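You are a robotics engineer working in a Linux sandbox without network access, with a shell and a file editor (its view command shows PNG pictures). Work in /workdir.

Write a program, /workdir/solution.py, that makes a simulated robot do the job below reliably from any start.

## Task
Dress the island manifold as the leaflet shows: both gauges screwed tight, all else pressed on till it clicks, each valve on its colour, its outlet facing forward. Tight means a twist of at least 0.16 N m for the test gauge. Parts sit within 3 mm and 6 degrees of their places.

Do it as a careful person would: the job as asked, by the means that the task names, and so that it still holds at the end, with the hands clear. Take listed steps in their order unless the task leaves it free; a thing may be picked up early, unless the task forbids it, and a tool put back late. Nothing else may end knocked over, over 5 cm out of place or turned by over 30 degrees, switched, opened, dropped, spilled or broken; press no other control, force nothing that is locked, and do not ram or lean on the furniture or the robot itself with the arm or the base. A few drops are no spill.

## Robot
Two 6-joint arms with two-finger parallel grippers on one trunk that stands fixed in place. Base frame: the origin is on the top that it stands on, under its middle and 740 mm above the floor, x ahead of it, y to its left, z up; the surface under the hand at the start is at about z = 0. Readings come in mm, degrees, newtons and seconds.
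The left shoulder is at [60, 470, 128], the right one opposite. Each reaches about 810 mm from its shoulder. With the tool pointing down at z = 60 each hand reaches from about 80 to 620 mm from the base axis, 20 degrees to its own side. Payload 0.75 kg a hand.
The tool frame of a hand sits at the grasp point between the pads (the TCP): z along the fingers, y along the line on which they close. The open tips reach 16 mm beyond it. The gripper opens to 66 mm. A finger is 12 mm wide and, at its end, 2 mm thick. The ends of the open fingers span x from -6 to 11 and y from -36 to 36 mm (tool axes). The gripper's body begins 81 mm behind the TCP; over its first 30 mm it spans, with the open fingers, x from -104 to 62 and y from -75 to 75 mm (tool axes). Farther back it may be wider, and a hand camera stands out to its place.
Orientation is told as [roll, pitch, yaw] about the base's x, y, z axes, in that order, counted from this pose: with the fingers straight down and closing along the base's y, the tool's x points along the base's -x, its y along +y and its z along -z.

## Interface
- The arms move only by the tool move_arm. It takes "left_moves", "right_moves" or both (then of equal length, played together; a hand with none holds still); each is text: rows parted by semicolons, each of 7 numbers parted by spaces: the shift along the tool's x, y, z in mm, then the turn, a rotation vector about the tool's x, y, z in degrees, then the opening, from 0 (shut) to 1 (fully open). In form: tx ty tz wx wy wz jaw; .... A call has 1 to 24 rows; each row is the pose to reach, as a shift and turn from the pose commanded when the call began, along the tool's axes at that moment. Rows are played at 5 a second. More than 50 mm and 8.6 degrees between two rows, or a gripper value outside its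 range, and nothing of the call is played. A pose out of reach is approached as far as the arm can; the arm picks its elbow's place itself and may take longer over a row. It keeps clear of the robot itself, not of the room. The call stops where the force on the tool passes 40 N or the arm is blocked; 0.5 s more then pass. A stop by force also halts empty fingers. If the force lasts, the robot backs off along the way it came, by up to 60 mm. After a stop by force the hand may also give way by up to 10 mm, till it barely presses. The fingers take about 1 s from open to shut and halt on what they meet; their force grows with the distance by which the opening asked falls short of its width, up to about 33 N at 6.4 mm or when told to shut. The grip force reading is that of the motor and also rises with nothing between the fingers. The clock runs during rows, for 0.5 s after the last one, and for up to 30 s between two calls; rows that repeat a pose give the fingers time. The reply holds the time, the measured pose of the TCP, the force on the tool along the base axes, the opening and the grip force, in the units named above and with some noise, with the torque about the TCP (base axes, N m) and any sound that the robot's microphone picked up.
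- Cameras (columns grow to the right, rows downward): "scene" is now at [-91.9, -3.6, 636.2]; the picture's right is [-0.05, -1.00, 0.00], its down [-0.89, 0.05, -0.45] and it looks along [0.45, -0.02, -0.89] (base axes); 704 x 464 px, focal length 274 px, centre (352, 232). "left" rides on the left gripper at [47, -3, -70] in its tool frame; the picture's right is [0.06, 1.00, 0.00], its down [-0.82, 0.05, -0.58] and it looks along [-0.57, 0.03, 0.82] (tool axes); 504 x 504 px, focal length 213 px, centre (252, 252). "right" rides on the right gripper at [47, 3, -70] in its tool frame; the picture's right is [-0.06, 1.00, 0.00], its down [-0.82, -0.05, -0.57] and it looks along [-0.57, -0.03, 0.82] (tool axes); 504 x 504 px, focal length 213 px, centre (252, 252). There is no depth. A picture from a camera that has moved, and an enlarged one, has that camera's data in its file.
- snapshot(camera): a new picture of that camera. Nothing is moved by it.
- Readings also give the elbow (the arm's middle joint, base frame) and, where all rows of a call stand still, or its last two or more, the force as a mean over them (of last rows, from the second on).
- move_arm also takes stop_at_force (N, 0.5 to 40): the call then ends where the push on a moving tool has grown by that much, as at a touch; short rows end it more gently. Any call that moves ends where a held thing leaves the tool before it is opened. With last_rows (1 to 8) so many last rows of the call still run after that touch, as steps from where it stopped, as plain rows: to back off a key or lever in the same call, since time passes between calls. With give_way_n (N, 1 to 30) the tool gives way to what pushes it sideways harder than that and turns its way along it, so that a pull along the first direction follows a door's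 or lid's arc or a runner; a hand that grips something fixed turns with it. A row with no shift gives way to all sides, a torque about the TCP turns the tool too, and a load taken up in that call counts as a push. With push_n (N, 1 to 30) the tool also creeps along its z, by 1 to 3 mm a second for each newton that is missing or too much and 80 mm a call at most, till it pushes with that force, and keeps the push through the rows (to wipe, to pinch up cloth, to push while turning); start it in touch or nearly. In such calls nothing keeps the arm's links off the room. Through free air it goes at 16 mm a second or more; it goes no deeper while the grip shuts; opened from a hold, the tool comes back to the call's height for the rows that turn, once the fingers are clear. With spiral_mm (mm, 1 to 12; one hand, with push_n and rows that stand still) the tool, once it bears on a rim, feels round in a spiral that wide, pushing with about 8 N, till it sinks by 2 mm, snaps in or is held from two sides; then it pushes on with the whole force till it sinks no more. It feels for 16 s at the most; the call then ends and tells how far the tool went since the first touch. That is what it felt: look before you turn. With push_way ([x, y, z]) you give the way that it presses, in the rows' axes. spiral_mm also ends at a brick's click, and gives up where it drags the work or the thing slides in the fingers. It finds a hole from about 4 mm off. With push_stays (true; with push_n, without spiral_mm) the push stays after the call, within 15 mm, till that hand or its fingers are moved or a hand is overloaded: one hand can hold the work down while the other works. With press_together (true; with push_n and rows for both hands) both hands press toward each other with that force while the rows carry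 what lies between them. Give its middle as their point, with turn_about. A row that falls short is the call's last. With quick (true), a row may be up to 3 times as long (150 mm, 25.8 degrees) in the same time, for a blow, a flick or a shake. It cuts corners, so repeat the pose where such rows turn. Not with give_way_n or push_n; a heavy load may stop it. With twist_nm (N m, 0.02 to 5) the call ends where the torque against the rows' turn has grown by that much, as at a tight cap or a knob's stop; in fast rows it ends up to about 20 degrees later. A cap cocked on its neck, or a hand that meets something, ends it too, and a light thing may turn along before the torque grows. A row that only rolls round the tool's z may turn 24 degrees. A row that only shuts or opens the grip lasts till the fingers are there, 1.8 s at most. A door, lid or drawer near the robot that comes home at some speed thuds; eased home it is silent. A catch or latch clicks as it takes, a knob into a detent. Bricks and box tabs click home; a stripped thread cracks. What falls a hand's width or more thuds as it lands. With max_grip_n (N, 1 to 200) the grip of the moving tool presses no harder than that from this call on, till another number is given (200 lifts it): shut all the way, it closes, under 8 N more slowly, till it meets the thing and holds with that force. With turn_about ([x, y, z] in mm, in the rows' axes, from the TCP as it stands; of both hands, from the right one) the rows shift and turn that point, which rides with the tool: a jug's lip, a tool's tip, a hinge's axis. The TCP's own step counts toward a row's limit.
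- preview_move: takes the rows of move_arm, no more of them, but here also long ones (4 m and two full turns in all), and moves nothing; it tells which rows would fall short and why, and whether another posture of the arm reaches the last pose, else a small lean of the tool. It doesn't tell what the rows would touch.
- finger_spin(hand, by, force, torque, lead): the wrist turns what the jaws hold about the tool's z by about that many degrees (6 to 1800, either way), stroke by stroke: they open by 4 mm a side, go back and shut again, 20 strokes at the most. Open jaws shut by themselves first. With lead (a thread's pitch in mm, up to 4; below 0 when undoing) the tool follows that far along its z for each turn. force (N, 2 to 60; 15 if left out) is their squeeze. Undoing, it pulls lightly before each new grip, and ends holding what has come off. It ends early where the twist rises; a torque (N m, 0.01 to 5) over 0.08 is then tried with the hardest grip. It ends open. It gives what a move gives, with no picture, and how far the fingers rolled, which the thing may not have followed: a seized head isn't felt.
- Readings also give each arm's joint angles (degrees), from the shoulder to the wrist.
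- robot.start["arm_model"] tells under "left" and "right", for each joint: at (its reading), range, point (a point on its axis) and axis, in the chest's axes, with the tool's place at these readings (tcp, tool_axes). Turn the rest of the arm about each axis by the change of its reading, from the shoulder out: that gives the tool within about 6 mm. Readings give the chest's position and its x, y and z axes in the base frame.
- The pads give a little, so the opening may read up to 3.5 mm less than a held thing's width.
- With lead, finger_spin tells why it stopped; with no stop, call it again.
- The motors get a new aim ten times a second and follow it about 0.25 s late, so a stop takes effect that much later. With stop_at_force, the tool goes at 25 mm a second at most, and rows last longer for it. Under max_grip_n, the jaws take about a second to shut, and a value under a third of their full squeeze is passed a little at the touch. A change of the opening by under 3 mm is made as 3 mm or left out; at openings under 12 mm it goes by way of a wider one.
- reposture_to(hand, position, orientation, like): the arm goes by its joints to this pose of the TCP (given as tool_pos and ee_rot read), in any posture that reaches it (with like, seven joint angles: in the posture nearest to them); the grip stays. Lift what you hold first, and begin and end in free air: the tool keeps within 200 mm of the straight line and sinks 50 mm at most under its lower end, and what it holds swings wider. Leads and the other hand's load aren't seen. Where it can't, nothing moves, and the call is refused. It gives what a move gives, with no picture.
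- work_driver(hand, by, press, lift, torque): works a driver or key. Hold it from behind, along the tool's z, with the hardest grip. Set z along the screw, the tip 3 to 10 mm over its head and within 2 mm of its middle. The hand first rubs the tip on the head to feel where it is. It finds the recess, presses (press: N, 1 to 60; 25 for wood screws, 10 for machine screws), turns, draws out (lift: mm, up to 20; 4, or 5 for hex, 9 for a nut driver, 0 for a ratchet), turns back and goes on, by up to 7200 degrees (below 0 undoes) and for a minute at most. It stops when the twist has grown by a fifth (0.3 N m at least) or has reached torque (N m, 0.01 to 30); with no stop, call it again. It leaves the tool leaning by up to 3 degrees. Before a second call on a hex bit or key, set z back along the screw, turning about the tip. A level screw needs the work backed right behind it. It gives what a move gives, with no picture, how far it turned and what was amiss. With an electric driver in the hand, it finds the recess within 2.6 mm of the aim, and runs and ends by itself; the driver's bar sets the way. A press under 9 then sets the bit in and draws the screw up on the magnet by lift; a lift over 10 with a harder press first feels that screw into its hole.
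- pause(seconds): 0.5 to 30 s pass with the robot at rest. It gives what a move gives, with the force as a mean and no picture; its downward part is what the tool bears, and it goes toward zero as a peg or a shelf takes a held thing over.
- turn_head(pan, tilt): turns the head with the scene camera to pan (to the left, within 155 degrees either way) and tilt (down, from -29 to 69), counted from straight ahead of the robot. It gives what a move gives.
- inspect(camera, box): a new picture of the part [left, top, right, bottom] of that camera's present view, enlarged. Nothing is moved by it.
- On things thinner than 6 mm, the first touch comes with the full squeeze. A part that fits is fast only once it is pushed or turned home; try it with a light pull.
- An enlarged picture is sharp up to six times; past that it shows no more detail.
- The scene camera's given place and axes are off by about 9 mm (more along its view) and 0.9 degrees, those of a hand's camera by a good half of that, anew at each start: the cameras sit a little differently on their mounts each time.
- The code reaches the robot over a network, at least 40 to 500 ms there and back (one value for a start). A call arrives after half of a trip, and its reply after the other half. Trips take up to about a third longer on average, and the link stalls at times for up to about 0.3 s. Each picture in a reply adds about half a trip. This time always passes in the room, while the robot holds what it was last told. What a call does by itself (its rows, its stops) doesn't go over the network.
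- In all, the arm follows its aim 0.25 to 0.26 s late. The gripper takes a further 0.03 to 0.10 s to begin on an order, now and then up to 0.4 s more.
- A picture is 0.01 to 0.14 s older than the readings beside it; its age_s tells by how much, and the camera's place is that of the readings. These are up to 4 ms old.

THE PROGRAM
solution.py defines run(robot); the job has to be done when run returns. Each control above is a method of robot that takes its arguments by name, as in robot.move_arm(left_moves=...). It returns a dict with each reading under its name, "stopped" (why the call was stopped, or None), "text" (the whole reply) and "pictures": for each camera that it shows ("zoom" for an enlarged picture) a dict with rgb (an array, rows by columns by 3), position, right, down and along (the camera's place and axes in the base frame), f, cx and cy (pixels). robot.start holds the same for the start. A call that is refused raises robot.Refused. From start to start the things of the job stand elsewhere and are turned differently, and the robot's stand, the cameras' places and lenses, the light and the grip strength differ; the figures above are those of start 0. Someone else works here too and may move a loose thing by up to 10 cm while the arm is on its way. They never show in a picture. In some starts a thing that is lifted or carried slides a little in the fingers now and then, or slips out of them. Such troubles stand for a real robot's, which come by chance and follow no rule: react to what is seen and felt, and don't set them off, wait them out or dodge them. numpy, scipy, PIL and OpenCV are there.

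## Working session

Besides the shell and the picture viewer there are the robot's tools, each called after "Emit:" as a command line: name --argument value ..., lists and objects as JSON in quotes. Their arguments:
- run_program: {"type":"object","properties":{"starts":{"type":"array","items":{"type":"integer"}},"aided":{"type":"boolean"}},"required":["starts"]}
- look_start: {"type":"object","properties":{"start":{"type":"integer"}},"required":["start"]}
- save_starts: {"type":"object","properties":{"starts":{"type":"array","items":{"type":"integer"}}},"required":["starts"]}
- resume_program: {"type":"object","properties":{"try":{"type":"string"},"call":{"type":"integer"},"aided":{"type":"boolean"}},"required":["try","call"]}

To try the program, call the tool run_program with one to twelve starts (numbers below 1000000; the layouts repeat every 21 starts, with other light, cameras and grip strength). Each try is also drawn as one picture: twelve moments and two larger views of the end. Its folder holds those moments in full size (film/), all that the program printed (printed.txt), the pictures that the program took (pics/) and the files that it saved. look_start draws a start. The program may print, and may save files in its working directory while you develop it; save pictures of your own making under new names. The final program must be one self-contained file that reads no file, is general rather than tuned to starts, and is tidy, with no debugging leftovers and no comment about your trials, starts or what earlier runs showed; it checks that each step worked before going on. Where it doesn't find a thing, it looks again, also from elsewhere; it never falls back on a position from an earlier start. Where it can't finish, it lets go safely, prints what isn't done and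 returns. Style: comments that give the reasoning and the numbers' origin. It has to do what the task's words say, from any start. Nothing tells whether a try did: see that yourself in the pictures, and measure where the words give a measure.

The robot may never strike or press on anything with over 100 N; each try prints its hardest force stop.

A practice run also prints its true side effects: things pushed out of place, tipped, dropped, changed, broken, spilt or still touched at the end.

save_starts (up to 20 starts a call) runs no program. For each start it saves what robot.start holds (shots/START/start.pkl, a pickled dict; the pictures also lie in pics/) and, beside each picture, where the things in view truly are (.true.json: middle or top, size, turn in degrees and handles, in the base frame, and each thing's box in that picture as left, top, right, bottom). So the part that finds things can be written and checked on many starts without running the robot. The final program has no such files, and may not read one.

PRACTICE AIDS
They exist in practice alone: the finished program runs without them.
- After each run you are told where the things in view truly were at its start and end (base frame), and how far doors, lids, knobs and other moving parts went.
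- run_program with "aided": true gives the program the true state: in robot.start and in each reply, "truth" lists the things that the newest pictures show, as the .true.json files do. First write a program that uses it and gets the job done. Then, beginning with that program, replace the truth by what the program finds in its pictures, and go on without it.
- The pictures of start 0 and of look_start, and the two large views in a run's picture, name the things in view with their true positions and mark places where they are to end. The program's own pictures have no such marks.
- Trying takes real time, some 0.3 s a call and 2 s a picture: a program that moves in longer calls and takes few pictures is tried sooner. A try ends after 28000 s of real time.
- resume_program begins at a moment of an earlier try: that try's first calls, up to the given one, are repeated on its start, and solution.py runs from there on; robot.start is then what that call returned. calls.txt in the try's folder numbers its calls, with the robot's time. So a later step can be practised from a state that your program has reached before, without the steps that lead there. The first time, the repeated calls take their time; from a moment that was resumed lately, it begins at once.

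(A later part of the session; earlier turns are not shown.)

Emit:
run_program --starts '[136,137,138,139,140,141,142,143,144,145,146,147]'

```text
start 136: the program ran to its end; ended at 2202 s after 1033 calls; force stops 1, the hardest at 42 N; side effects: none; picture: runs/051_start136/film.png
truly, at the start (base frame, mm): red banded valve middle [500.0, 213.0, 12.0], turned 66.0 degrees; red handwheel middle [82.0, -211.0, 10.0], turned -90.0 degrees; yellow banded valve middle [129.0, 234.0, 12.0], turned -165.0 degrees; red handwheel middle [199.0, -261.0, 10.0], turned -28.0 degrees; blue banded valve middle [247.0, 446.0, 12.0], turned 176.0 degrees; blue handwheel middle [9.0, -112.0, 10.0], turned 106.0 degrees; green banded valve middle [144.0, 23.0, 12.0], turned 106.0 degrees; blue handwheel middle [366.0, -330.0, 10.0], turned 154.0 degrees; white banded valve middle [325.0, 350.0, 12.0], turned -158.0 degrees; blue handwheel middle [142.0, -193.0, 10.0], turned 152.0 degrees; test gauge middle [284.0, -421.0, 25.0], turned 0.0 degrees; water hammer arrester middle [258.0, 180.0, 13.0], turned 173.0 degrees; red supply pipe middle [386.0, 266.0, 61.0], turned -121.0 degrees; test gauge middle [292.0, -275.0, 25.0], turned -149.0 degrees; water hammer arrester middle [248.0, -554.0, 13.0], turned -29.0 degrees; blue supply pipe middle [357.0, 217.0, 61.0], turned -121.0 degrees
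truly, at the end (base frame, mm): red banded valve middle [305.0, -75.0, 98.0], turned -91.0 degrees; red handwheel middle [312.0, -75.0, 128.0], turned 59.0 degrees; yellow banded valve middle [305.0, -135.0, 98.0], turned -91.0 degrees; red handwheel middle [312.0, -135.0, 128.0], turned 17.0 degrees; blue banded valve middle [221.0, -75.0, 98.0], turned -90.0 degrees; blue handwheel middle [228.0, -135.0, 128.0], turned 179.0 degrees; green banded valve middle [221.0, -135.0, 98.0], turned -90.0 degrees; blue handwheel middle [228.0, -75.0, 128.0], turned -65.0 degrees; white banded valve middle [221.0, -195.0, 98.0], turned -90.0 degrees; blue handwheel middle [228.0, -195.0, 128.0], turned -75.0 degrees; test gauge middle [312.0, 50.0, 91.0], turned -150.0 degrees; water hammer arrester middle [228.0, -15.0, 113.0], turned 176.0 degrees; red supply pipe middle [312.0, 110.0, 121.0], turned 129.0 degrees; test gauge middle [228.0, 50.0, 91.0], turned -128.0 degrees; water hammer arrester middle [312.0, -15.0, 113.0], turned -70.0 degrees; blue supply pipe middle [228.0, 110.0, 121.0], turned 121.0 degrees
front gauge: the gauge can't be made out in the fingers
back cap: the cap has slid in the fingers
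The manifold is dressed.

start 137: the program ran to its end; ended at 1835 s after 998 calls; force stops 0; side effects: none; picture: runs/051_start137/film.png
truly, at the start (base frame, mm): red banded valve middle [283.0, 582.0, 12.0], turned 131.0 degrees; red handwheel middle [371.0, -273.0, 10.0], turned 80.0 degrees; yellow banded valve middle [419.0, 346.0, 12.0], turned 55.0 degrees; red handwheel middle [150.0, 74.0, 10.0], turned 136.0 degrees; blue banded valve middle [86.0, 167.0, 12.0], turned -37.0 degrees; blue handwheel middle [408.0, -199.0, 10.0], turned 58.0 degrees; green banded valve middle [424.0, 427.0, 12.0], turned 86.0 degrees; blue handwheel middle [526.0, -216.0, 10.0], turned 43.0 degrees; white banded valve middle [453.0, 177.0, 12.0], turned 24.0 degrees; blue handwheel middle [222.0, -176.0, 10.0], turned -31.0 degrees; test gauge middle [385.0, -457.0, 25.0], turned 178.0 degrees; water hammer arrester middle [435.0, 220.0, 47.0], turned 34.0 degrees; red supply pipe middle [306.0, 401.0, 61.0], turned -69.0 degrees; test gauge middle [84.0, -98.0, 25.0], turned 125.0 degrees; water hammer arrester middle [278.0, -355.0, 13.0], turned -159.0 degrees; blue supply pipe middle [326.0, 349.0, 61.0], turned -69.0 degrees
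truly, at the end (base frame, mm): red banded valve middle [355.0, 25.0, 98.0], turned -90.0 degrees; red handwheel middle [362.0, -35.0, 128.0], turned 5.0 degrees; yellow banded valve middle [355.0, -35.0, 98.0], turned -90.0 degrees; red handwheel middle [362.0, 25.0, 128.0], turned 49.0 degrees; blue banded valve middle [271.0, 25.0, 98.0], turned -91.0 degrees; blue handwheel middle [278.0, 25.0, 128.0], turned 5.0 degrees; green banded valve middle [271.0, -35.0, 98.0], turned -91.0 degrees; blue handwheel middle [278.0, -94.0, 128.0], turned 54.0 degrees; white banded valve middle [271.0, -95.0, 98.0], turned -92.0 degrees; blue handwheel middle [278.0, -35.0, 128.0], turned -76.0 degrees; test gauge middle [278.0, 150.0, 91.0], turned -46.0 degrees; water hammer arrester middle [362.0, 85.0, 113.0], turned 48.0 degrees; red supply pipe middle [362.0, 210.0, 121.0], turned -122.0 degrees; test gauge middle [362.0, 150.0, 91.0], turned 95.0 degrees; water hammer arrester middle [278.0, 85.0, 113.0], turned -60.0 degrees; blue supply pipe middle [278.0, 210.0, 121.0], turned -146.0 degrees
The manifold is dressed.

start 138: the program ran to its end; ended at 2091 s after 972 calls; force stops 1, the hardest at 40 N; side effects: none; picture: runs/051_start138/film.png
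truly, at the start (base frame, mm): red banded valve middle [502.0, 466.0, 12.0], turned -91.0 degrees; red handwheel middle [452.0, -115.0, 10.0], turned -44.0 degrees; yellow banded valve middle [434.0, -36.0, 12.0], turned 120.0 degrees; red handwheel middle [208.0, 137.0, 10.0], turned -3.0 degrees; blue banded valve middle [255.0, 432.0, 12.0], turned 164.0 degrees; blue handwheel middle [224.0, -332.0, 10.0], turned -110.0 degrees; green banded valve middle [513.0, 335.0, 12.0], turned -33.0 degrees; blue handwheel middle [118.0, -328.0, 10.0], turned 53.0 degrees; white banded valve middle [259.0, 281.0, 12.0], turned -154.0 degrees; blue handwheel middle [403.0, -331.0, 10.0], turned -108.0 degrees; test gauge middle [528.0, -345.0, 25.0], turned 158.0 degrees; water hammer arrester middle [52.0, 225.0, 13.0], turned 71.0 degrees; red supply pipe middle [385.0, 394.0, 61.0], turned -82.0 degrees; test gauge middle [397.0, -219.0, 25.0], turned 108.0 degrees; water hammer arrester middle [312.0, -251.0, 13.0], turned 63.0 degrees; blue supply pipe middle [392.0, 338.0, 61.0], turned -82.0 degrees
truly, at the end (base frame, mm): red banded valve middle [355.0, -24.0, 98.0], turned -91.0 degrees; red handwheel middle [362.0, -85.0, 128.0], turned 90.0 degrees; yellow banded valve middle [355.0, -85.0, 98.0], turned -90.0 degrees; red handwheel middle [362.0, -24.0, 128.0], turned -100.0 degrees; blue banded valve middle [271.0, -25.0, 98.0], turned -90.0 degrees; blue handwheel middle [278.0, -85.0, 128.0], turned -5.0 degrees; green banded valve middle [271.0, -85.0, 98.0], turned -90.0 degrees; blue handwheel middle [278.0, -145.0, 128.0], turned 143.0 degrees; white banded valve middle [271.0, -145.0, 98.0], turned -89.0 degrees; blue handwheel middle [278.0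, -25.0, 128.0], turned 34.0 degrees; test gauge middle [278.0, 100.0, 91.0], turned 114.0 degrees; water hammer arrester middle [278.0, 35.0, 113.0], turned -89.0 degrees; red supply pipe middle [362.0, 160.0, 121.0], turned -109.0 degrees; test gauge middle [362.0, 100.0, 91.0], turned 6.0 degrees; water hammer arrester middle [362.0, 35.0, 113.0], turned -179.0 degrees; blue supply pipe middle [278.0, 160.0, 121.0], turned 120.0 degrees
The manifold is dressed.

start 139: the program ran to its end; ended at 1881 s after 972 calls; force stops 0; side effects: none; picture: runs/051_start139/film.png
truly, at the start (base frame, mm): red banded valve middle [590.0, 307.0, 12.0], turned -117.0 degrees; red handwheel middle [78.0, -186.0, 10.0], turned 164.0 degrees; yellow banded valve middle [440.0, 154.0, 12.0], turned 106.0 degrees; red handwheel middle [441.0, -93.0, 10.0], turned -69.0 degrees; blue banded valve middle [154.0, 268.0, 12.0], turned -4.0 degrees; blue handwheel middle [234.0, -339.0, 10.0], turned -178.0 degrees; green banded valve middle [136.0, 91.0, 12.0], turned 111.0 degrees; blue handwheel middle [280.0, -434.0, 10.0], turned 3.0 degrees; white banded valve middle [227.0, 534.0, 12.0], turned -21.0 degrees; blue handwheel middle [172.0, -17.0, 10.0], turned -169.0 degrees; test gauge middle [150.0, -169.0, 25.0], turned -16.0 degrees; water hammer arrester middle [498.0, 304.0, 13.0], turned 57.0 degrees; red supply pipe middle [366.0, 296.0, 61.0], turned -112.0 degrees; test gauge middle [296.0, -233.0, 25.0], turned 20.0 degrees; water hammer arrester middle [516.0, -270.0, 13.0], turned -112.0 degrees; blue supply pipe middle [344.0, 244.0, 61.0], turned -112.0 degrees
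truly, at the end (base frame, mm): red banded valve middle [355.0, -25.0, 98.0], turned -90.0 degrees; red handwheel middle [362.0, -25.0, 128.0], turned 31.0 degrees; yellow banded valve middle [355.0, -85.0, 98.0], turned -90.0 degrees; red handwheel middle [362.0, -85.0, 128.0], turned 52.0 degrees; blue banded valve middle [271.0, -25.0, 98.0], turned -90.0 degrees; blue handwheel middle [277.0, -146.0, 128.0], turned -79.0 degrees; green banded valve middle [271.0, -85.0, 98.0], turned -91.0 degrees; blue handwheel middle [278.0, -25.0, 128.0], turned 125.0 degrees; white banded valve middle [270.0, -146.0, 98.0], turned -90.0 degrees; blue handwheel middle [278.0, -85.0, 128.0], turned 22.0 degrees; test gauge middle [362.0, 100.0, 91.0], turned -32.0 degrees; water hammer arrester middle [278.0, 35.0, 113.0], turned 172.0 degrees; red supply pipe middle [362.0, 160.0, 121.0], turned 85.0 degrees; test gauge middle [278.0, 100.0, 91.0], turned -84.0 degrees; water hammer arrester middle [362.0, 35.0, 113.0], turned -77.0 degrees; blue supply pipe middle [278.0, 160.0, 121.0], turned 68.0 degrees
back gauge: the left hand doesn't see the gauge in the other
back cap: the right arm was stopped: stopped in row 5 (right hand): the held thing left the tool; the commanded pose is now the measured one
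The manifold is dressed.

start 140: the program ran to its end; ended at 1969 s after 1067 calls; force stops 0; side effects: none; picture: runs/051_start140/film.png
truly, at the start (base frame, mm): red banded valve middle [331.0, 583.0, 12.0], turned 135.0 degrees; red handwheel middle [125.0, -60.0, 10.0], turned -53.0 degrees; yellow banded valve middle [460.0, 498.0, 12.0], turned -38.0 degrees; red handwheel middle [332.0, -206.0, 10.0], turned -89.0 degrees; blue banded valve middle [235.0, 307.0, 12.0], turned 164.0 degrees; blue handwheel middle [483.0, -463.0, 10.0], turned 46.0 degrees; green banded valve middle [105.0, 215.0, 12.0], turned 100.0 degrees; blue handwheel middle [130.0, -127.0, 10.0], turned 7.0 degrees; white banded valve middle [412.0, 410.0, 12.0], turned 35.0 degrees; blue handwheel middle [164.0, 58.0, 10.0], turned 89.0 degrees; test gauge middle [393.0, -351.0, 25.0], turned -138.0 degrees; water hammer arrester middle [210.0, 526.0, 13.0], turned -164.0 degrees; red supply pipe middle [294.0, 453.0, 61.0], turned -71.0 degrees; test gauge middle [407.0, -260.0, 25.0], turned -53.0 degrees; water hammer arrester middle [281.0, -369.0, 13.0], turned -165.0 degrees; blue supply pipe middle [312.0, 400.0, 61.0], turned -71.0 degrees
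truly, at the end (base frame, mm): red banded valve middle [355.0, 25.0, 98.0], turned -91.0 degrees; red handwheel middle [362.0, 25.0, 128.0], turned 23.0 degrees; yellow banded valve middle [355.0, -35.0, 98.0], turned -90.0 degrees; red handwheel middle [362.0, -35.0, 128.0], turned 171.0 degrees; blue banded valve middle [271.0, 25.0, 98.0], turned -90.0 degrees; blue handwheel middle [278.0, -35.0, 128.0], turned 150.0 degrees; green banded valve middle [271.0, -35.0, 98.0], turned -90.0 degrees; blue handwheel middle [278.0, -95.0, 128.0], turned 87.0 degrees; white banded valve middle [271.0, -95.0, 98.0], turned -91.0 degrees; blue handwheel middle [278.0, 24.0, 128.0], turned 151.0 degrees; test gauge middle [278.0, 150.0, 91.0], turned 123.0 degrees; water hammer arrester middle [278.0, 85.0, 113.0], turned -62.0 degrees; red supply pipe middle [362.0, 210.0, 121.0], turned 110.0 degrees; test gauge middle [362.0, 150.0, 91.0], turned 161.0 degrees; water hammer arrester middle [362.0, 85.0, 113.0], turned 92.0 degrees; blue supply pipe middle [278.0, 210.0, 121.0], turned -169.0 degrees
back gauge: the left arm was stopped: stopped in row 5 (left hand): the held thing left the tool; the commanded pose is now the measured one
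back yellow valve: the left arm was stopped: stopped in row 5 (left hand): the held thing left the tool; the commanded pose is now the measured one
The manifold is dressed.

start 141: the program ran to its end; ended at 1888 s after 1047 calls; force stops 0; side effects: none; picture: runs/051_start141/film.png
truly, at the start (base frame, mm): red banded valve middle [384.0, 462.0, 12.0], turned 133.0 degrees; red handwheel middle [551.0, -348.0, 10.0], turned -178.0 degrees; yellow banded valve middle [201.0, 131.0, 12.0], turned 20.0 degrees; red handwheel middle [168.0, 41.0, 10.0], turned -49.0 degrees; blue banded valve middle [497.0, 335.0, 12.0], turned 88.0 degrees; blue handwheel middle [388.0, -327.0, 10.0], turned 28.0 degrees; green banded valve middle [119.0, 317.0, 12.0], turned 132.0 degrees; blue handwheel middle [288.0, -306.0, 10.0], turned 175.0 degrees; white banded valve middle [308.0, 385.0, 12.0], turned -15.0 degrees; blue handwheel middle [207.0, -214.0, 10.0], turned -119.0 degrees; test gauge middle [424.0, -236.0, 25.0], turned 79.0 degrees; water hammer arrester middle [288.0, 265.0, 13.0], turned 140.0 degrees; red supply pipe middle [394.0, 315.0, 61.0], turned -90.0 degrees; test gauge middle [256.0, -479.0, 25.0], turned 4.0 degrees; water hammer arrester middle [146.0, -336.0, 13.0], turned -23.0 degrees; blue supply pipe middle [394.0, 259.0, 61.0], turned -90.0 degrees
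truly, at the end (base frame, mm): red banded valve middle [355.0, -25.0, 98.0], turned -90.0 degrees; red handwheel middle [362.0, -25.0, 128.0], turned -178.0 degrees; yellow banded valve middle [355.0, -85.0, 98.0], turned -90.0 degrees; red handwheel middle [362.0, -85.0, 128.0], turned 118.0 degrees; blue banded valve middle [271.0, -25.0, 98.0], turned -88.0 degrees; blue handwheel middle [278.0, -25.0, 128.0], turned 117.0 degrees; green banded valve middle [271.0, -85.0, 98.0], turned -92.0 degrees; blue handwheel middle [278.0, -85.0, 128.0], turned -72.0 degrees; white banded valve middle [271.0, -145.0, 98.0], turned -90.0 degrees; blue handwheel middle [278.0, -145.0, 128.0], turned 16.0 degrees; test gauge middle [362.0, 100.0, 91.0], turned -78.0 degrees; water hammer arrester middle [278.0, 35.0, 113.0], turned 154.0 degrees; red supply pipe middle [362.0, 160.0, 121.0], turned -74.0 degrees; test gauge middle [278.0, 100.0, 91.0], turned 6.0 degrees; water hammer arrester middle [362.0, 35.0, 113.0], turned -71.0 degrees; blue supply pipe middle [278.0, 160.0, 121.0], turned 106.0 degrees
front gauge: the left hand doesn't see the gauge in the other
front gauge: the left hand doesn't see the gauge in the other
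front gauge: the gauge has slid in the fingers
The manifold is dressed.

start 142: the program ran to its end; ended at 3033 s after 1564 calls; force stops 0; side effects: none; picture: runs/051_start142/film.png
truly, at the start (base frame, mm): red banded valve middle [324.0, 262.0, 12.0], turned -91.0 degrees; red handwheel middle [564.0, -499.0, 10.0], turned 98.0 degrees; yellow banded valve middle [211.0, 397.0, 12.0], turned -5.0 degrees; red handwheel middle [156.0, 35.0, 10.0], turned 68.0 degrees; blue banded valve middle [297.0, 190.0, 12.0], turned 24.0 degrees; blue handwheel middle [171.0, -137.0, 10.0], turned -137.0 degrees; green banded valve middle [393.0, 383.0, 12.0], turned 71.0 degrees; blue handwheel middle [233.0, -428.0, 10.0], turned -55.0 degrees; white banded valve middle [32.0, 85.0, 12.0], turned 69.0 degrees; blue handwheel middle [438.0, -196.0, 10.0], turned 9.0 degrees; test gauge middle [412.0, -291.0, 25.0], turned -161.0 degrees; water hammer arrester middle [220.0, 291.0, 13.0], turned 98.0 degrees; red supply pipe middle [434.0, 315.0, 61.0], turned -85.0 degrees; test gauge middle [195.0, -508.0, 25.0], turned 85.0 degrees; water hammer arrester middle [474.0, -384.0, 13.0], turned 50.0 degrees; blue supply pipe middle [439.0, 259.0, 61.0], turned -85.0 degrees
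truly, at the end (base frame, mm): red banded valve middle [355.0, -75.0, 98.0], turned -89.0 degrees; red handwheel middle [362.0, -75.0, 128.0], turned -65.0 degrees; yellow banded valve middle [355.0, -135.0, 98.0], turned -91.0 degrees; red handwheel middle [362.0, -135.0, 128.0], turned -119.0 degrees; blue banded valve middle [271.0, -75.0, 98.0], turned -89.0 degrees; blue handwheel middle [278.0, -75.0, 128.0], turned -17.0 degrees; green banded valve middle [271.0, -135.0, 98.0], turned -92.0 degrees; blue handwheel middle [278.0, -135.0, 128.0], turned 73.0 degrees; white banded valve middle [33.0, 80.0, 12.0], turned 73.0 degrees; blue handwheel middle [438.0, -196.0, 10.0], turned 9.0 degrees; test gauge middle [362.0, 50.0, 91.0], turned 139.0 degrees; water hammer arrester middle [362.0, -15.0, 113.0], turned 178.0 degrees; red supply pipe middle [362.0, 110.0, 121.0], turned -123.0 degrees; test gauge middle [278.0, 50.0, 91.0], turned 25.0 degrees; water hammer arrester middle [278.0, -15.0, 113.0], turned 93.0 degrees; blue supply pipe middle [278.0, 110.0, 121.0], turned 110.0 degrees
front white valve: the left arm was stopped: stopped in row 3 (left hand): the held thing left the tool; the commanded pose is now the measured one
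front white valve: no hand can take the white valve
front white valve: no hand can take the white valve
front white valve: no white valve is in sight
front white valve: no hand can take the white valve
front white valve: no hand can take the white valve
front white valve: no white valve is in sight
front white valve: no hand can take the white valve
front white valve: no hand can take the white valve
front white valve: no white valve is in sight
front white valve: no hand can take the white valve
front white valve: no hand can take the white valve
front white valve: no white valve is in sight
front white valve: no hand can take the white valve
front white valve: no hand can take the white valve
front white valve: no white valve is in sight
front white valve: no hand can take the white valve
front white valve: no hand can take the white valve
front white valve: no white valve is in sight
Not done: front white valve, front blue handwheel on the white valve

start 143: the program ran to its end; ended at 1771 s after 948 calls; force stops 0; side effects: none; picture: runs/051_start143/film.png
truly, at the start (base frame, mm): red banded valve middle [512.0, 302.0, 12.0], turned -142.0 degrees; red handwheel middle [74.0, -266.0, 10.0], turned -17.0 degrees; yellow banded valve middle [225.0, 446.0, 12.0], turned -158.0 degrees; red handwheel middle [207.0, -81.0, 10.0], turned -50.0 degrees; blue banded valve middle [137.0, 157.0, 12.0], turned 122.0 degrees; green banded valve middle [162.0, 335.0, 12.0], turned -163.0 degrees; blue handwheel middle [151.0, -326.0, 10.0], turned 51.0 degrees; white banded valve middle [481.0, 428.0, 12.0], turned 9.0 degrees; blue handwheel middle [285.0, -432.0, 10.0], turned 74.0 degrees; test gauge middle [396.0, -263.0, 25.0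], turned -87.0 degrees; water hammer arrester middle [300.0, 337.0, 13.0], turned -99.0 degrees; red supply pipe middle [405.0, 324.0, 61.0], turned -85.0 degrees; test gauge middle [437.0, -159.0, 25.0], turned 176.0 degrees; water hammer arrester middle [266.0, -211.0, 13.0], turned 12.0 degrees; blue supply pipe middle [410.0, 268.0, 61.0], turned -85.0 degrees; brass stop end middle [318.0, -368.0, 16.0], turned -137.0 degrees
truly, at the end (base frame, mm): red banded valve middle [355.0, -25.0, 98.0], turned -90.0 degrees; red handwheel middle [362.0, -25.0, 128.0], turned 87.0 degrees; yellow banded valve middle [355.0, -85.0, 98.0], turned -90.0 degrees; red handwheel middle [362.0, -85.0, 128.0], turned -49.0 degrees; blue banded valve middle [271.0, -25.0, 98.0], turned -90.0 degrees; blue handwheel middle [278.0, -25.0, 128.0], turned -143.0 degrees; green banded valve middle [271.0, -85.0, 98.0], turned -90.0 degrees; blue handwheel middle [278.0, -145.0, 128.0], turned -38.0 degrees; white banded valve middle [271.0, -145.0, 98.0], turned -90.0 degrees; blue handwheel middle [278.0, -85.0, 128.0], turned -148.0 degrees; test gauge middle [278.0, 100.0, 91.0], turned -25.0 degrees; water hammer arrester middle [362.0, 35.0, 113.0], turned 163.0 degrees; red supply pipe middle [362.0, 160.0, 121.0], turned -122.0 degrees; test gauge middle [362.0, 100.0, 91.0], turned -88.0 degrees; water hammer arrester middle [278.0, 35.0, 113.0], turned -148.0 degrees; blue supply pipe middle [278.0, 160.0, 121.0], turned 144.0 degrees
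The manifold is dressed.

start 144: the program ran to its end; ended at 1827 s after 918 calls; force stops 0; side effects: none; picture: runs/051_start144/film.png
truly, at the start (base frame, mm): red banded valve middle [520.0, 299.0, 12.0], turned -115.0 degrees; red handwheel middle [272.0, -395.0, 10.0], turned -134.0 degrees; yellow banded valve middle [245.0, 250.0, 12.0], turned 116.0 degrees; red handwheel middle [284.0, -279.0, 10.0], turned 26.0 degrees; blue banded valve middle [434.0, 206.0, 12.0], turned 123.0 degrees; blue handwheel middle [107.0, -307.0, 10.0], turned -142.0 degrees; green banded valve middle [162.0, 55.0, 12.0], turned -143.0 degrees; blue handwheel middle [199.0, -519.0, 10.0], turned -81.0 degrees; white banded valve middle [293.0, 450.0, 12.0], turned -44.0 degrees; blue handwheel middle [349.0, -228.0, 10.0], turned 56.0 degrees; test gauge middle [485.0, -343.0, 25.0], turned 4.0 degrees; water hammer arrester middle [93.0, 261.0, 13.0], turned 92.0 degrees; red supply pipe middle [405.0, 418.0, 61.0], turned -68.0 degrees; test gauge middle [211.0, -167.0, 25.0], turned -79.0 degrees; water hammer arrester middle [368.0, -360.0, 13.0], turned -129.0 degrees; blue supply pipe middle [426.0, 367.0, 61.0], turned -68.0 degrees
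truly, at the end (base frame, mm): red banded valve middle [355.0, -25.0, 98.0], turned -90.0 degrees; red handwheel middle [362.0, -85.0, 128.0], turned -15.0 degrees; yellow banded valve middle [355.0, -85.0, 98.0], turned -90.0 degrees; red handwheel middle [362.0, -25.0, 128.0], turned 146.0 degrees; blue banded valve middle [271.0, -25.0, 98.0], turned -89.0 degrees; blue handwheel middle [278.0, -85.0, 128.0], turned -45.0 degrees; green banded valve middle [271.0, -85.0, 98.0], turned -92.0 degrees; blue handwheel middle [278.0, -145.0, 128.0], turned 122.0 degrees; white banded valve middle [271.0, -145.0, 98.0], turned -88.0 degrees; blue handwheel middle [278.0, -25.0, 128.0], turned 27.0 degrees; test gauge middle [278.0, 100.0, 91.0], turned 64.0 degrees; water hammer arrester middle [278.0, 35.0, 113.0], turned -75.0 degrees; red supply pipe middle [362.0, 160.0, 121.0], turned -127.0 degrees; test gauge middle [362.0, 100.0, 91.0], turned 149.0 degrees; water hammer arrester middle [362.0, 35.0, 113.0], turned -77.0 degrees; blue supply pipe middle [278.0, 160.0, 121.0], turned -44.0 degrees
The manifold is dressed.

start 145: the program ran to its end; ended at 1736 s after 1008 calls; force stops 0; side effects: none; picture: runs/051_start145/film.png
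truly, at the start (base frame, mm): red banded valve middle [155.0, 298.0, 12.0], turned 127.0 degrees; red handwheel middle [130.0, 102.0, 10.0], turned -141.0 degrees; yellow banded valve middle [406.0, 296.0, 12.0], turned -38.0 degrees; red handwheel middle [155.0, 27.0, 10.0], turned -144.0 degrees; blue banded valve middle [518.0, 343.0, 12.0], turned -112.0 degrees; blue handwheel middle [443.0, -204.0, 10.0], turned 42.0 degrees; green banded valve middle [394.0, 216.0, 12.0], turned 73.0 degrees; blue handwheel middle [255.0, -175.0, 10.0], turned 117.0 degrees; white banded valve middle [159.0, 189.0, 12.0], turned -50.0 degrees; blue handwheel middle [185.0, -185.0, 10.0], turned 155.0 degrees; test gauge middle [189.0, -275.0, 25.0], turned 2.0 degrees; water hammer arrester middle [232.0, 423.0, 13.0], turned -15.0 degrees; red supply pipe middle [353.0, 449.0, 61.0], turned -91.0 degrees; test gauge middle [164.0, -69.0, 25.0], turned 168.0 degrees; water hammer arrester middle [401.0, -114.0, 13.0], turned -109.0 degrees; blue supply pipe middle [353.0, 393.0, 61.0], turned -91.0 degrees
truly, at the end (base frame, mm): red banded valve middle [305.0, 25.0, 98.0], turned -90.0 degrees; red handwheel middle [312.0, 25.0, 128.0], turned -132.0 degrees; yellow banded valve middle [305.0, -35.0, 98.0], turned -90.0 degrees; red handwheel middle [312.0, -35.0, 128.0], turned -14.0 degrees; blue banded valve middle [221.0, 25.0, 98.0], turned -89.0 degrees; blue handwheel middle [228.0, 25.0, 128.0], turned 19.0 degrees; green banded valve middle [221.0, -35.0, 98.0], turned -92.0 degrees; blue handwheel middle [228.0, -95.0, 128.0], turned 162.0 degrees; white banded valve middle [221.0, -95.0, 98.0], turned -91.0 degrees; blue handwheel middle [228.0, -35.0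, 128.0], turned -143.0 degrees; test gauge middle [228.0, 150.0, 91.0], turned 110.0 degrees; water hammer arrester middle [228.0, 85.0, 113.0], turned 104.0 degrees; red supply pipe middle [312.0, 210.0, 121.0], turned 76.0 degrees; test gauge middle [312.0, 150.0, 91.0], turned 65.0 degrees; water hammer arrester middle [312.0, 85.0, 113.0], turned -72.0 degrees; blue supply pipe middle [228.0, 210.0, 121.0], turned 90.0 degrees
The manifold is dressed.

start 146: the program ran to its end; ended at 2226 s after 1005 calls; force stops 0; side effects: none; picture: runs/051_start146/film.png
truly, at the start (base frame, mm): red banded valve middle [329.0, 420.0, 12.0], turned -156.0 degrees; red handwheel middle [427.0, -442.0, 10.0], turned -69.0 degrees; yellow banded valve middle [195.0, -2.0, 12.0], turned 86.0 degrees; red handwheel middle [364.0, -305.0, 10.0], turned 127.0 degrees; blue banded valve middle [156.0, 177.0, 12.0], turned -156.0 degrees; blue handwheel middle [213.0, -451.0, 10.0], turned 34.0 degrees; green banded valve middle [102.0, 69.0, 12.0], turned -129.0 degrees; blue handwheel middle [362.0, -229.0, 10.0], turned -73.0 degrees; white banded valve middle [223.0, 423.0, 12.0], turned -129.0 degrees; blue handwheel middle [429.0, 72.0, 10.0], turned -34.0 degrees; test gauge middle [266.0, -266.0, 25.0], turned 19.0 degrees; water hammer arrester middle [-4.0, 228.0, 13.0], turned 112.0 degrees; red supply pipe middle [453.0, 377.0, 61.0], turned -101.0 degrees; test gauge middle [184.0, -149.0, 25.0], turned -174.0 degrees; water hammer arrester middle [116.0, -181.0, 13.0], turned 79.0 degrees; blue supply pipe middle [443.0, 322.0, 61.0], turned -101.0 degrees
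truly, at the end (base frame, mm): red banded valve middle [355.0, -25.0, 98.0], turned -90.0 degrees; red handwheel middle [362.0, -25.0, 128.0], turned 87.0 degrees; yellow banded valve middle [355.0, -85.0, 98.0], turned -90.0 degrees; red handwheel middle [362.0, -85.0, 128.0], turned -154.0 degrees; blue banded valve middle [271.0, -25.0, 98.0], turned -89.0 degrees; blue handwheel middle [278.0, -85.0, 128.0], turned -41.0 degrees; green banded valve middle [271.0, -85.0, 98.0], turned -90.0 degrees; blue handwheel middle [278.0, -25.0, 128.0], turned -111.0 degrees; white banded valve middle [271.0, -145.0, 98.0], turned -90.0 degrees; blue handwheel middle [278.0, -145.0, 128.0], turned 33.0 degrees; test gauge middle [278.0, 100.0, 91.0], turned -42.0 degrees; water hammer arrester middle [278.0, 35.0, 113.0], turned -180.0 degrees; red supply pipe middle [362.0, 160.0, 121.0], turned 57.0 degrees; test gauge middle [362.0, 100.0, 91.0], turned 104.0 degrees; water hammer arrester middle [362.0, 35.0, 113.0], turned 179.0 degrees; blue supply pipe middle [278.0, 160.0, 121.0], turned -98.0 degrees
The manifold is dressed.

start 147: the program ran to its end; ended at 1855 s after 958 calls; force stops 0; side effects: none; picture: runs/051_start147/film.png
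truly, at the start (base frame, mm): red banded valve middle [196.0, 140.0, 12.0], turned 121.0 degrees; red handwheel middle [361.0, -358.0, 10.0], turned 97.0 degrees; yellow banded valve middle [199.0, 319.0, 12.0], turned 101.0 degrees; red handwheel middle [200.0, -311.0, 10.0], turned -168.0 degrees; blue banded valve middle [565.0, 450.0, 12.0], turned -124.0 degrees; blue handwheel middle [435.0, -336.0, 10.0], turned 113.0 degrees; green banded valve middle [335.0, 238.0, 12.0], turned -119.0 degrees; blue handwheel middle [235.0, -384.0, 10.0], turned 101.0 degrees; white banded valve middle [448.0, 152.0, 12.0], turned 79.0 degrees; blue handwheel middle [123.0, -93.0, 10.0], turned 165.0 degrees; test gauge middle [496.0, -447.0, 25.0], turned -107.0 degrees; water hammer arrester middle [275.0, 421.0, 13.0], turned 43.0 degrees; red supply pipe middle [507.0, 348.0, 61.0], turned -105.0 degrees; test gauge middle [301.0, -214.0, 25.0], turned -82.0 degrees; water hammer arrester middle [450.0, -202.0, 13.0], turned -105.0 degrees; blue supply pipe middle [493.0, 294.0, 61.0], turned -105.0 degrees
truly, at the end (base frame, mm): red banded valve middle [355.0, -25.0, 98.0], turned -90.0 degrees; red handwheel middle [362.0, -25.0, 128.0], turned -135.0 degrees; yellow banded valve middle [355.0, -85.0, 98.0], turned -91.0 degrees; red handwheel middle [362.0, -85.0, 128.0], turned -65.0 degrees; blue banded valve middle [271.0, -25.0, 98.0], turned -90.0 degrees; blue handwheel middle [278.0, -25.0, 128.0], turned -135.0 degrees; green banded valve middle [271.0, -85.0, 98.0], turned -92.0 degrees; blue handwheel middle [278.0, -145.0, 128.0], turned -126.0 degrees; white banded valve middle [271.0, -145.0, 98.0], turned -90.0 degrees; blue handwheel middle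 [278.0, -85.0, 128.0], turned 78.0 degrees; test gauge middle [278.0, 100.0, 91.0], turned -73.0 degrees; water hammer arrester middle [362.0, 35.0, 113.0], turned 173.0 degrees; red supply pipe middle [362.0, 160.0, 121.0], turned 112.0 degrees; test gauge middle [362.0, 100.0, 91.0], turned 90.0 degrees; water hammer arrester middle [278.0, 35.0, 113.0], turned -165.0 degrees; blue supply pipe middle [278.0, 160.0, 121.0], turned 120.0 degrees
back gauge: the left arm was stopped: stopped in row 1 (left hand): the held thing left the tool; the commanded pose is now the measured one
The manifold is dressed.
```

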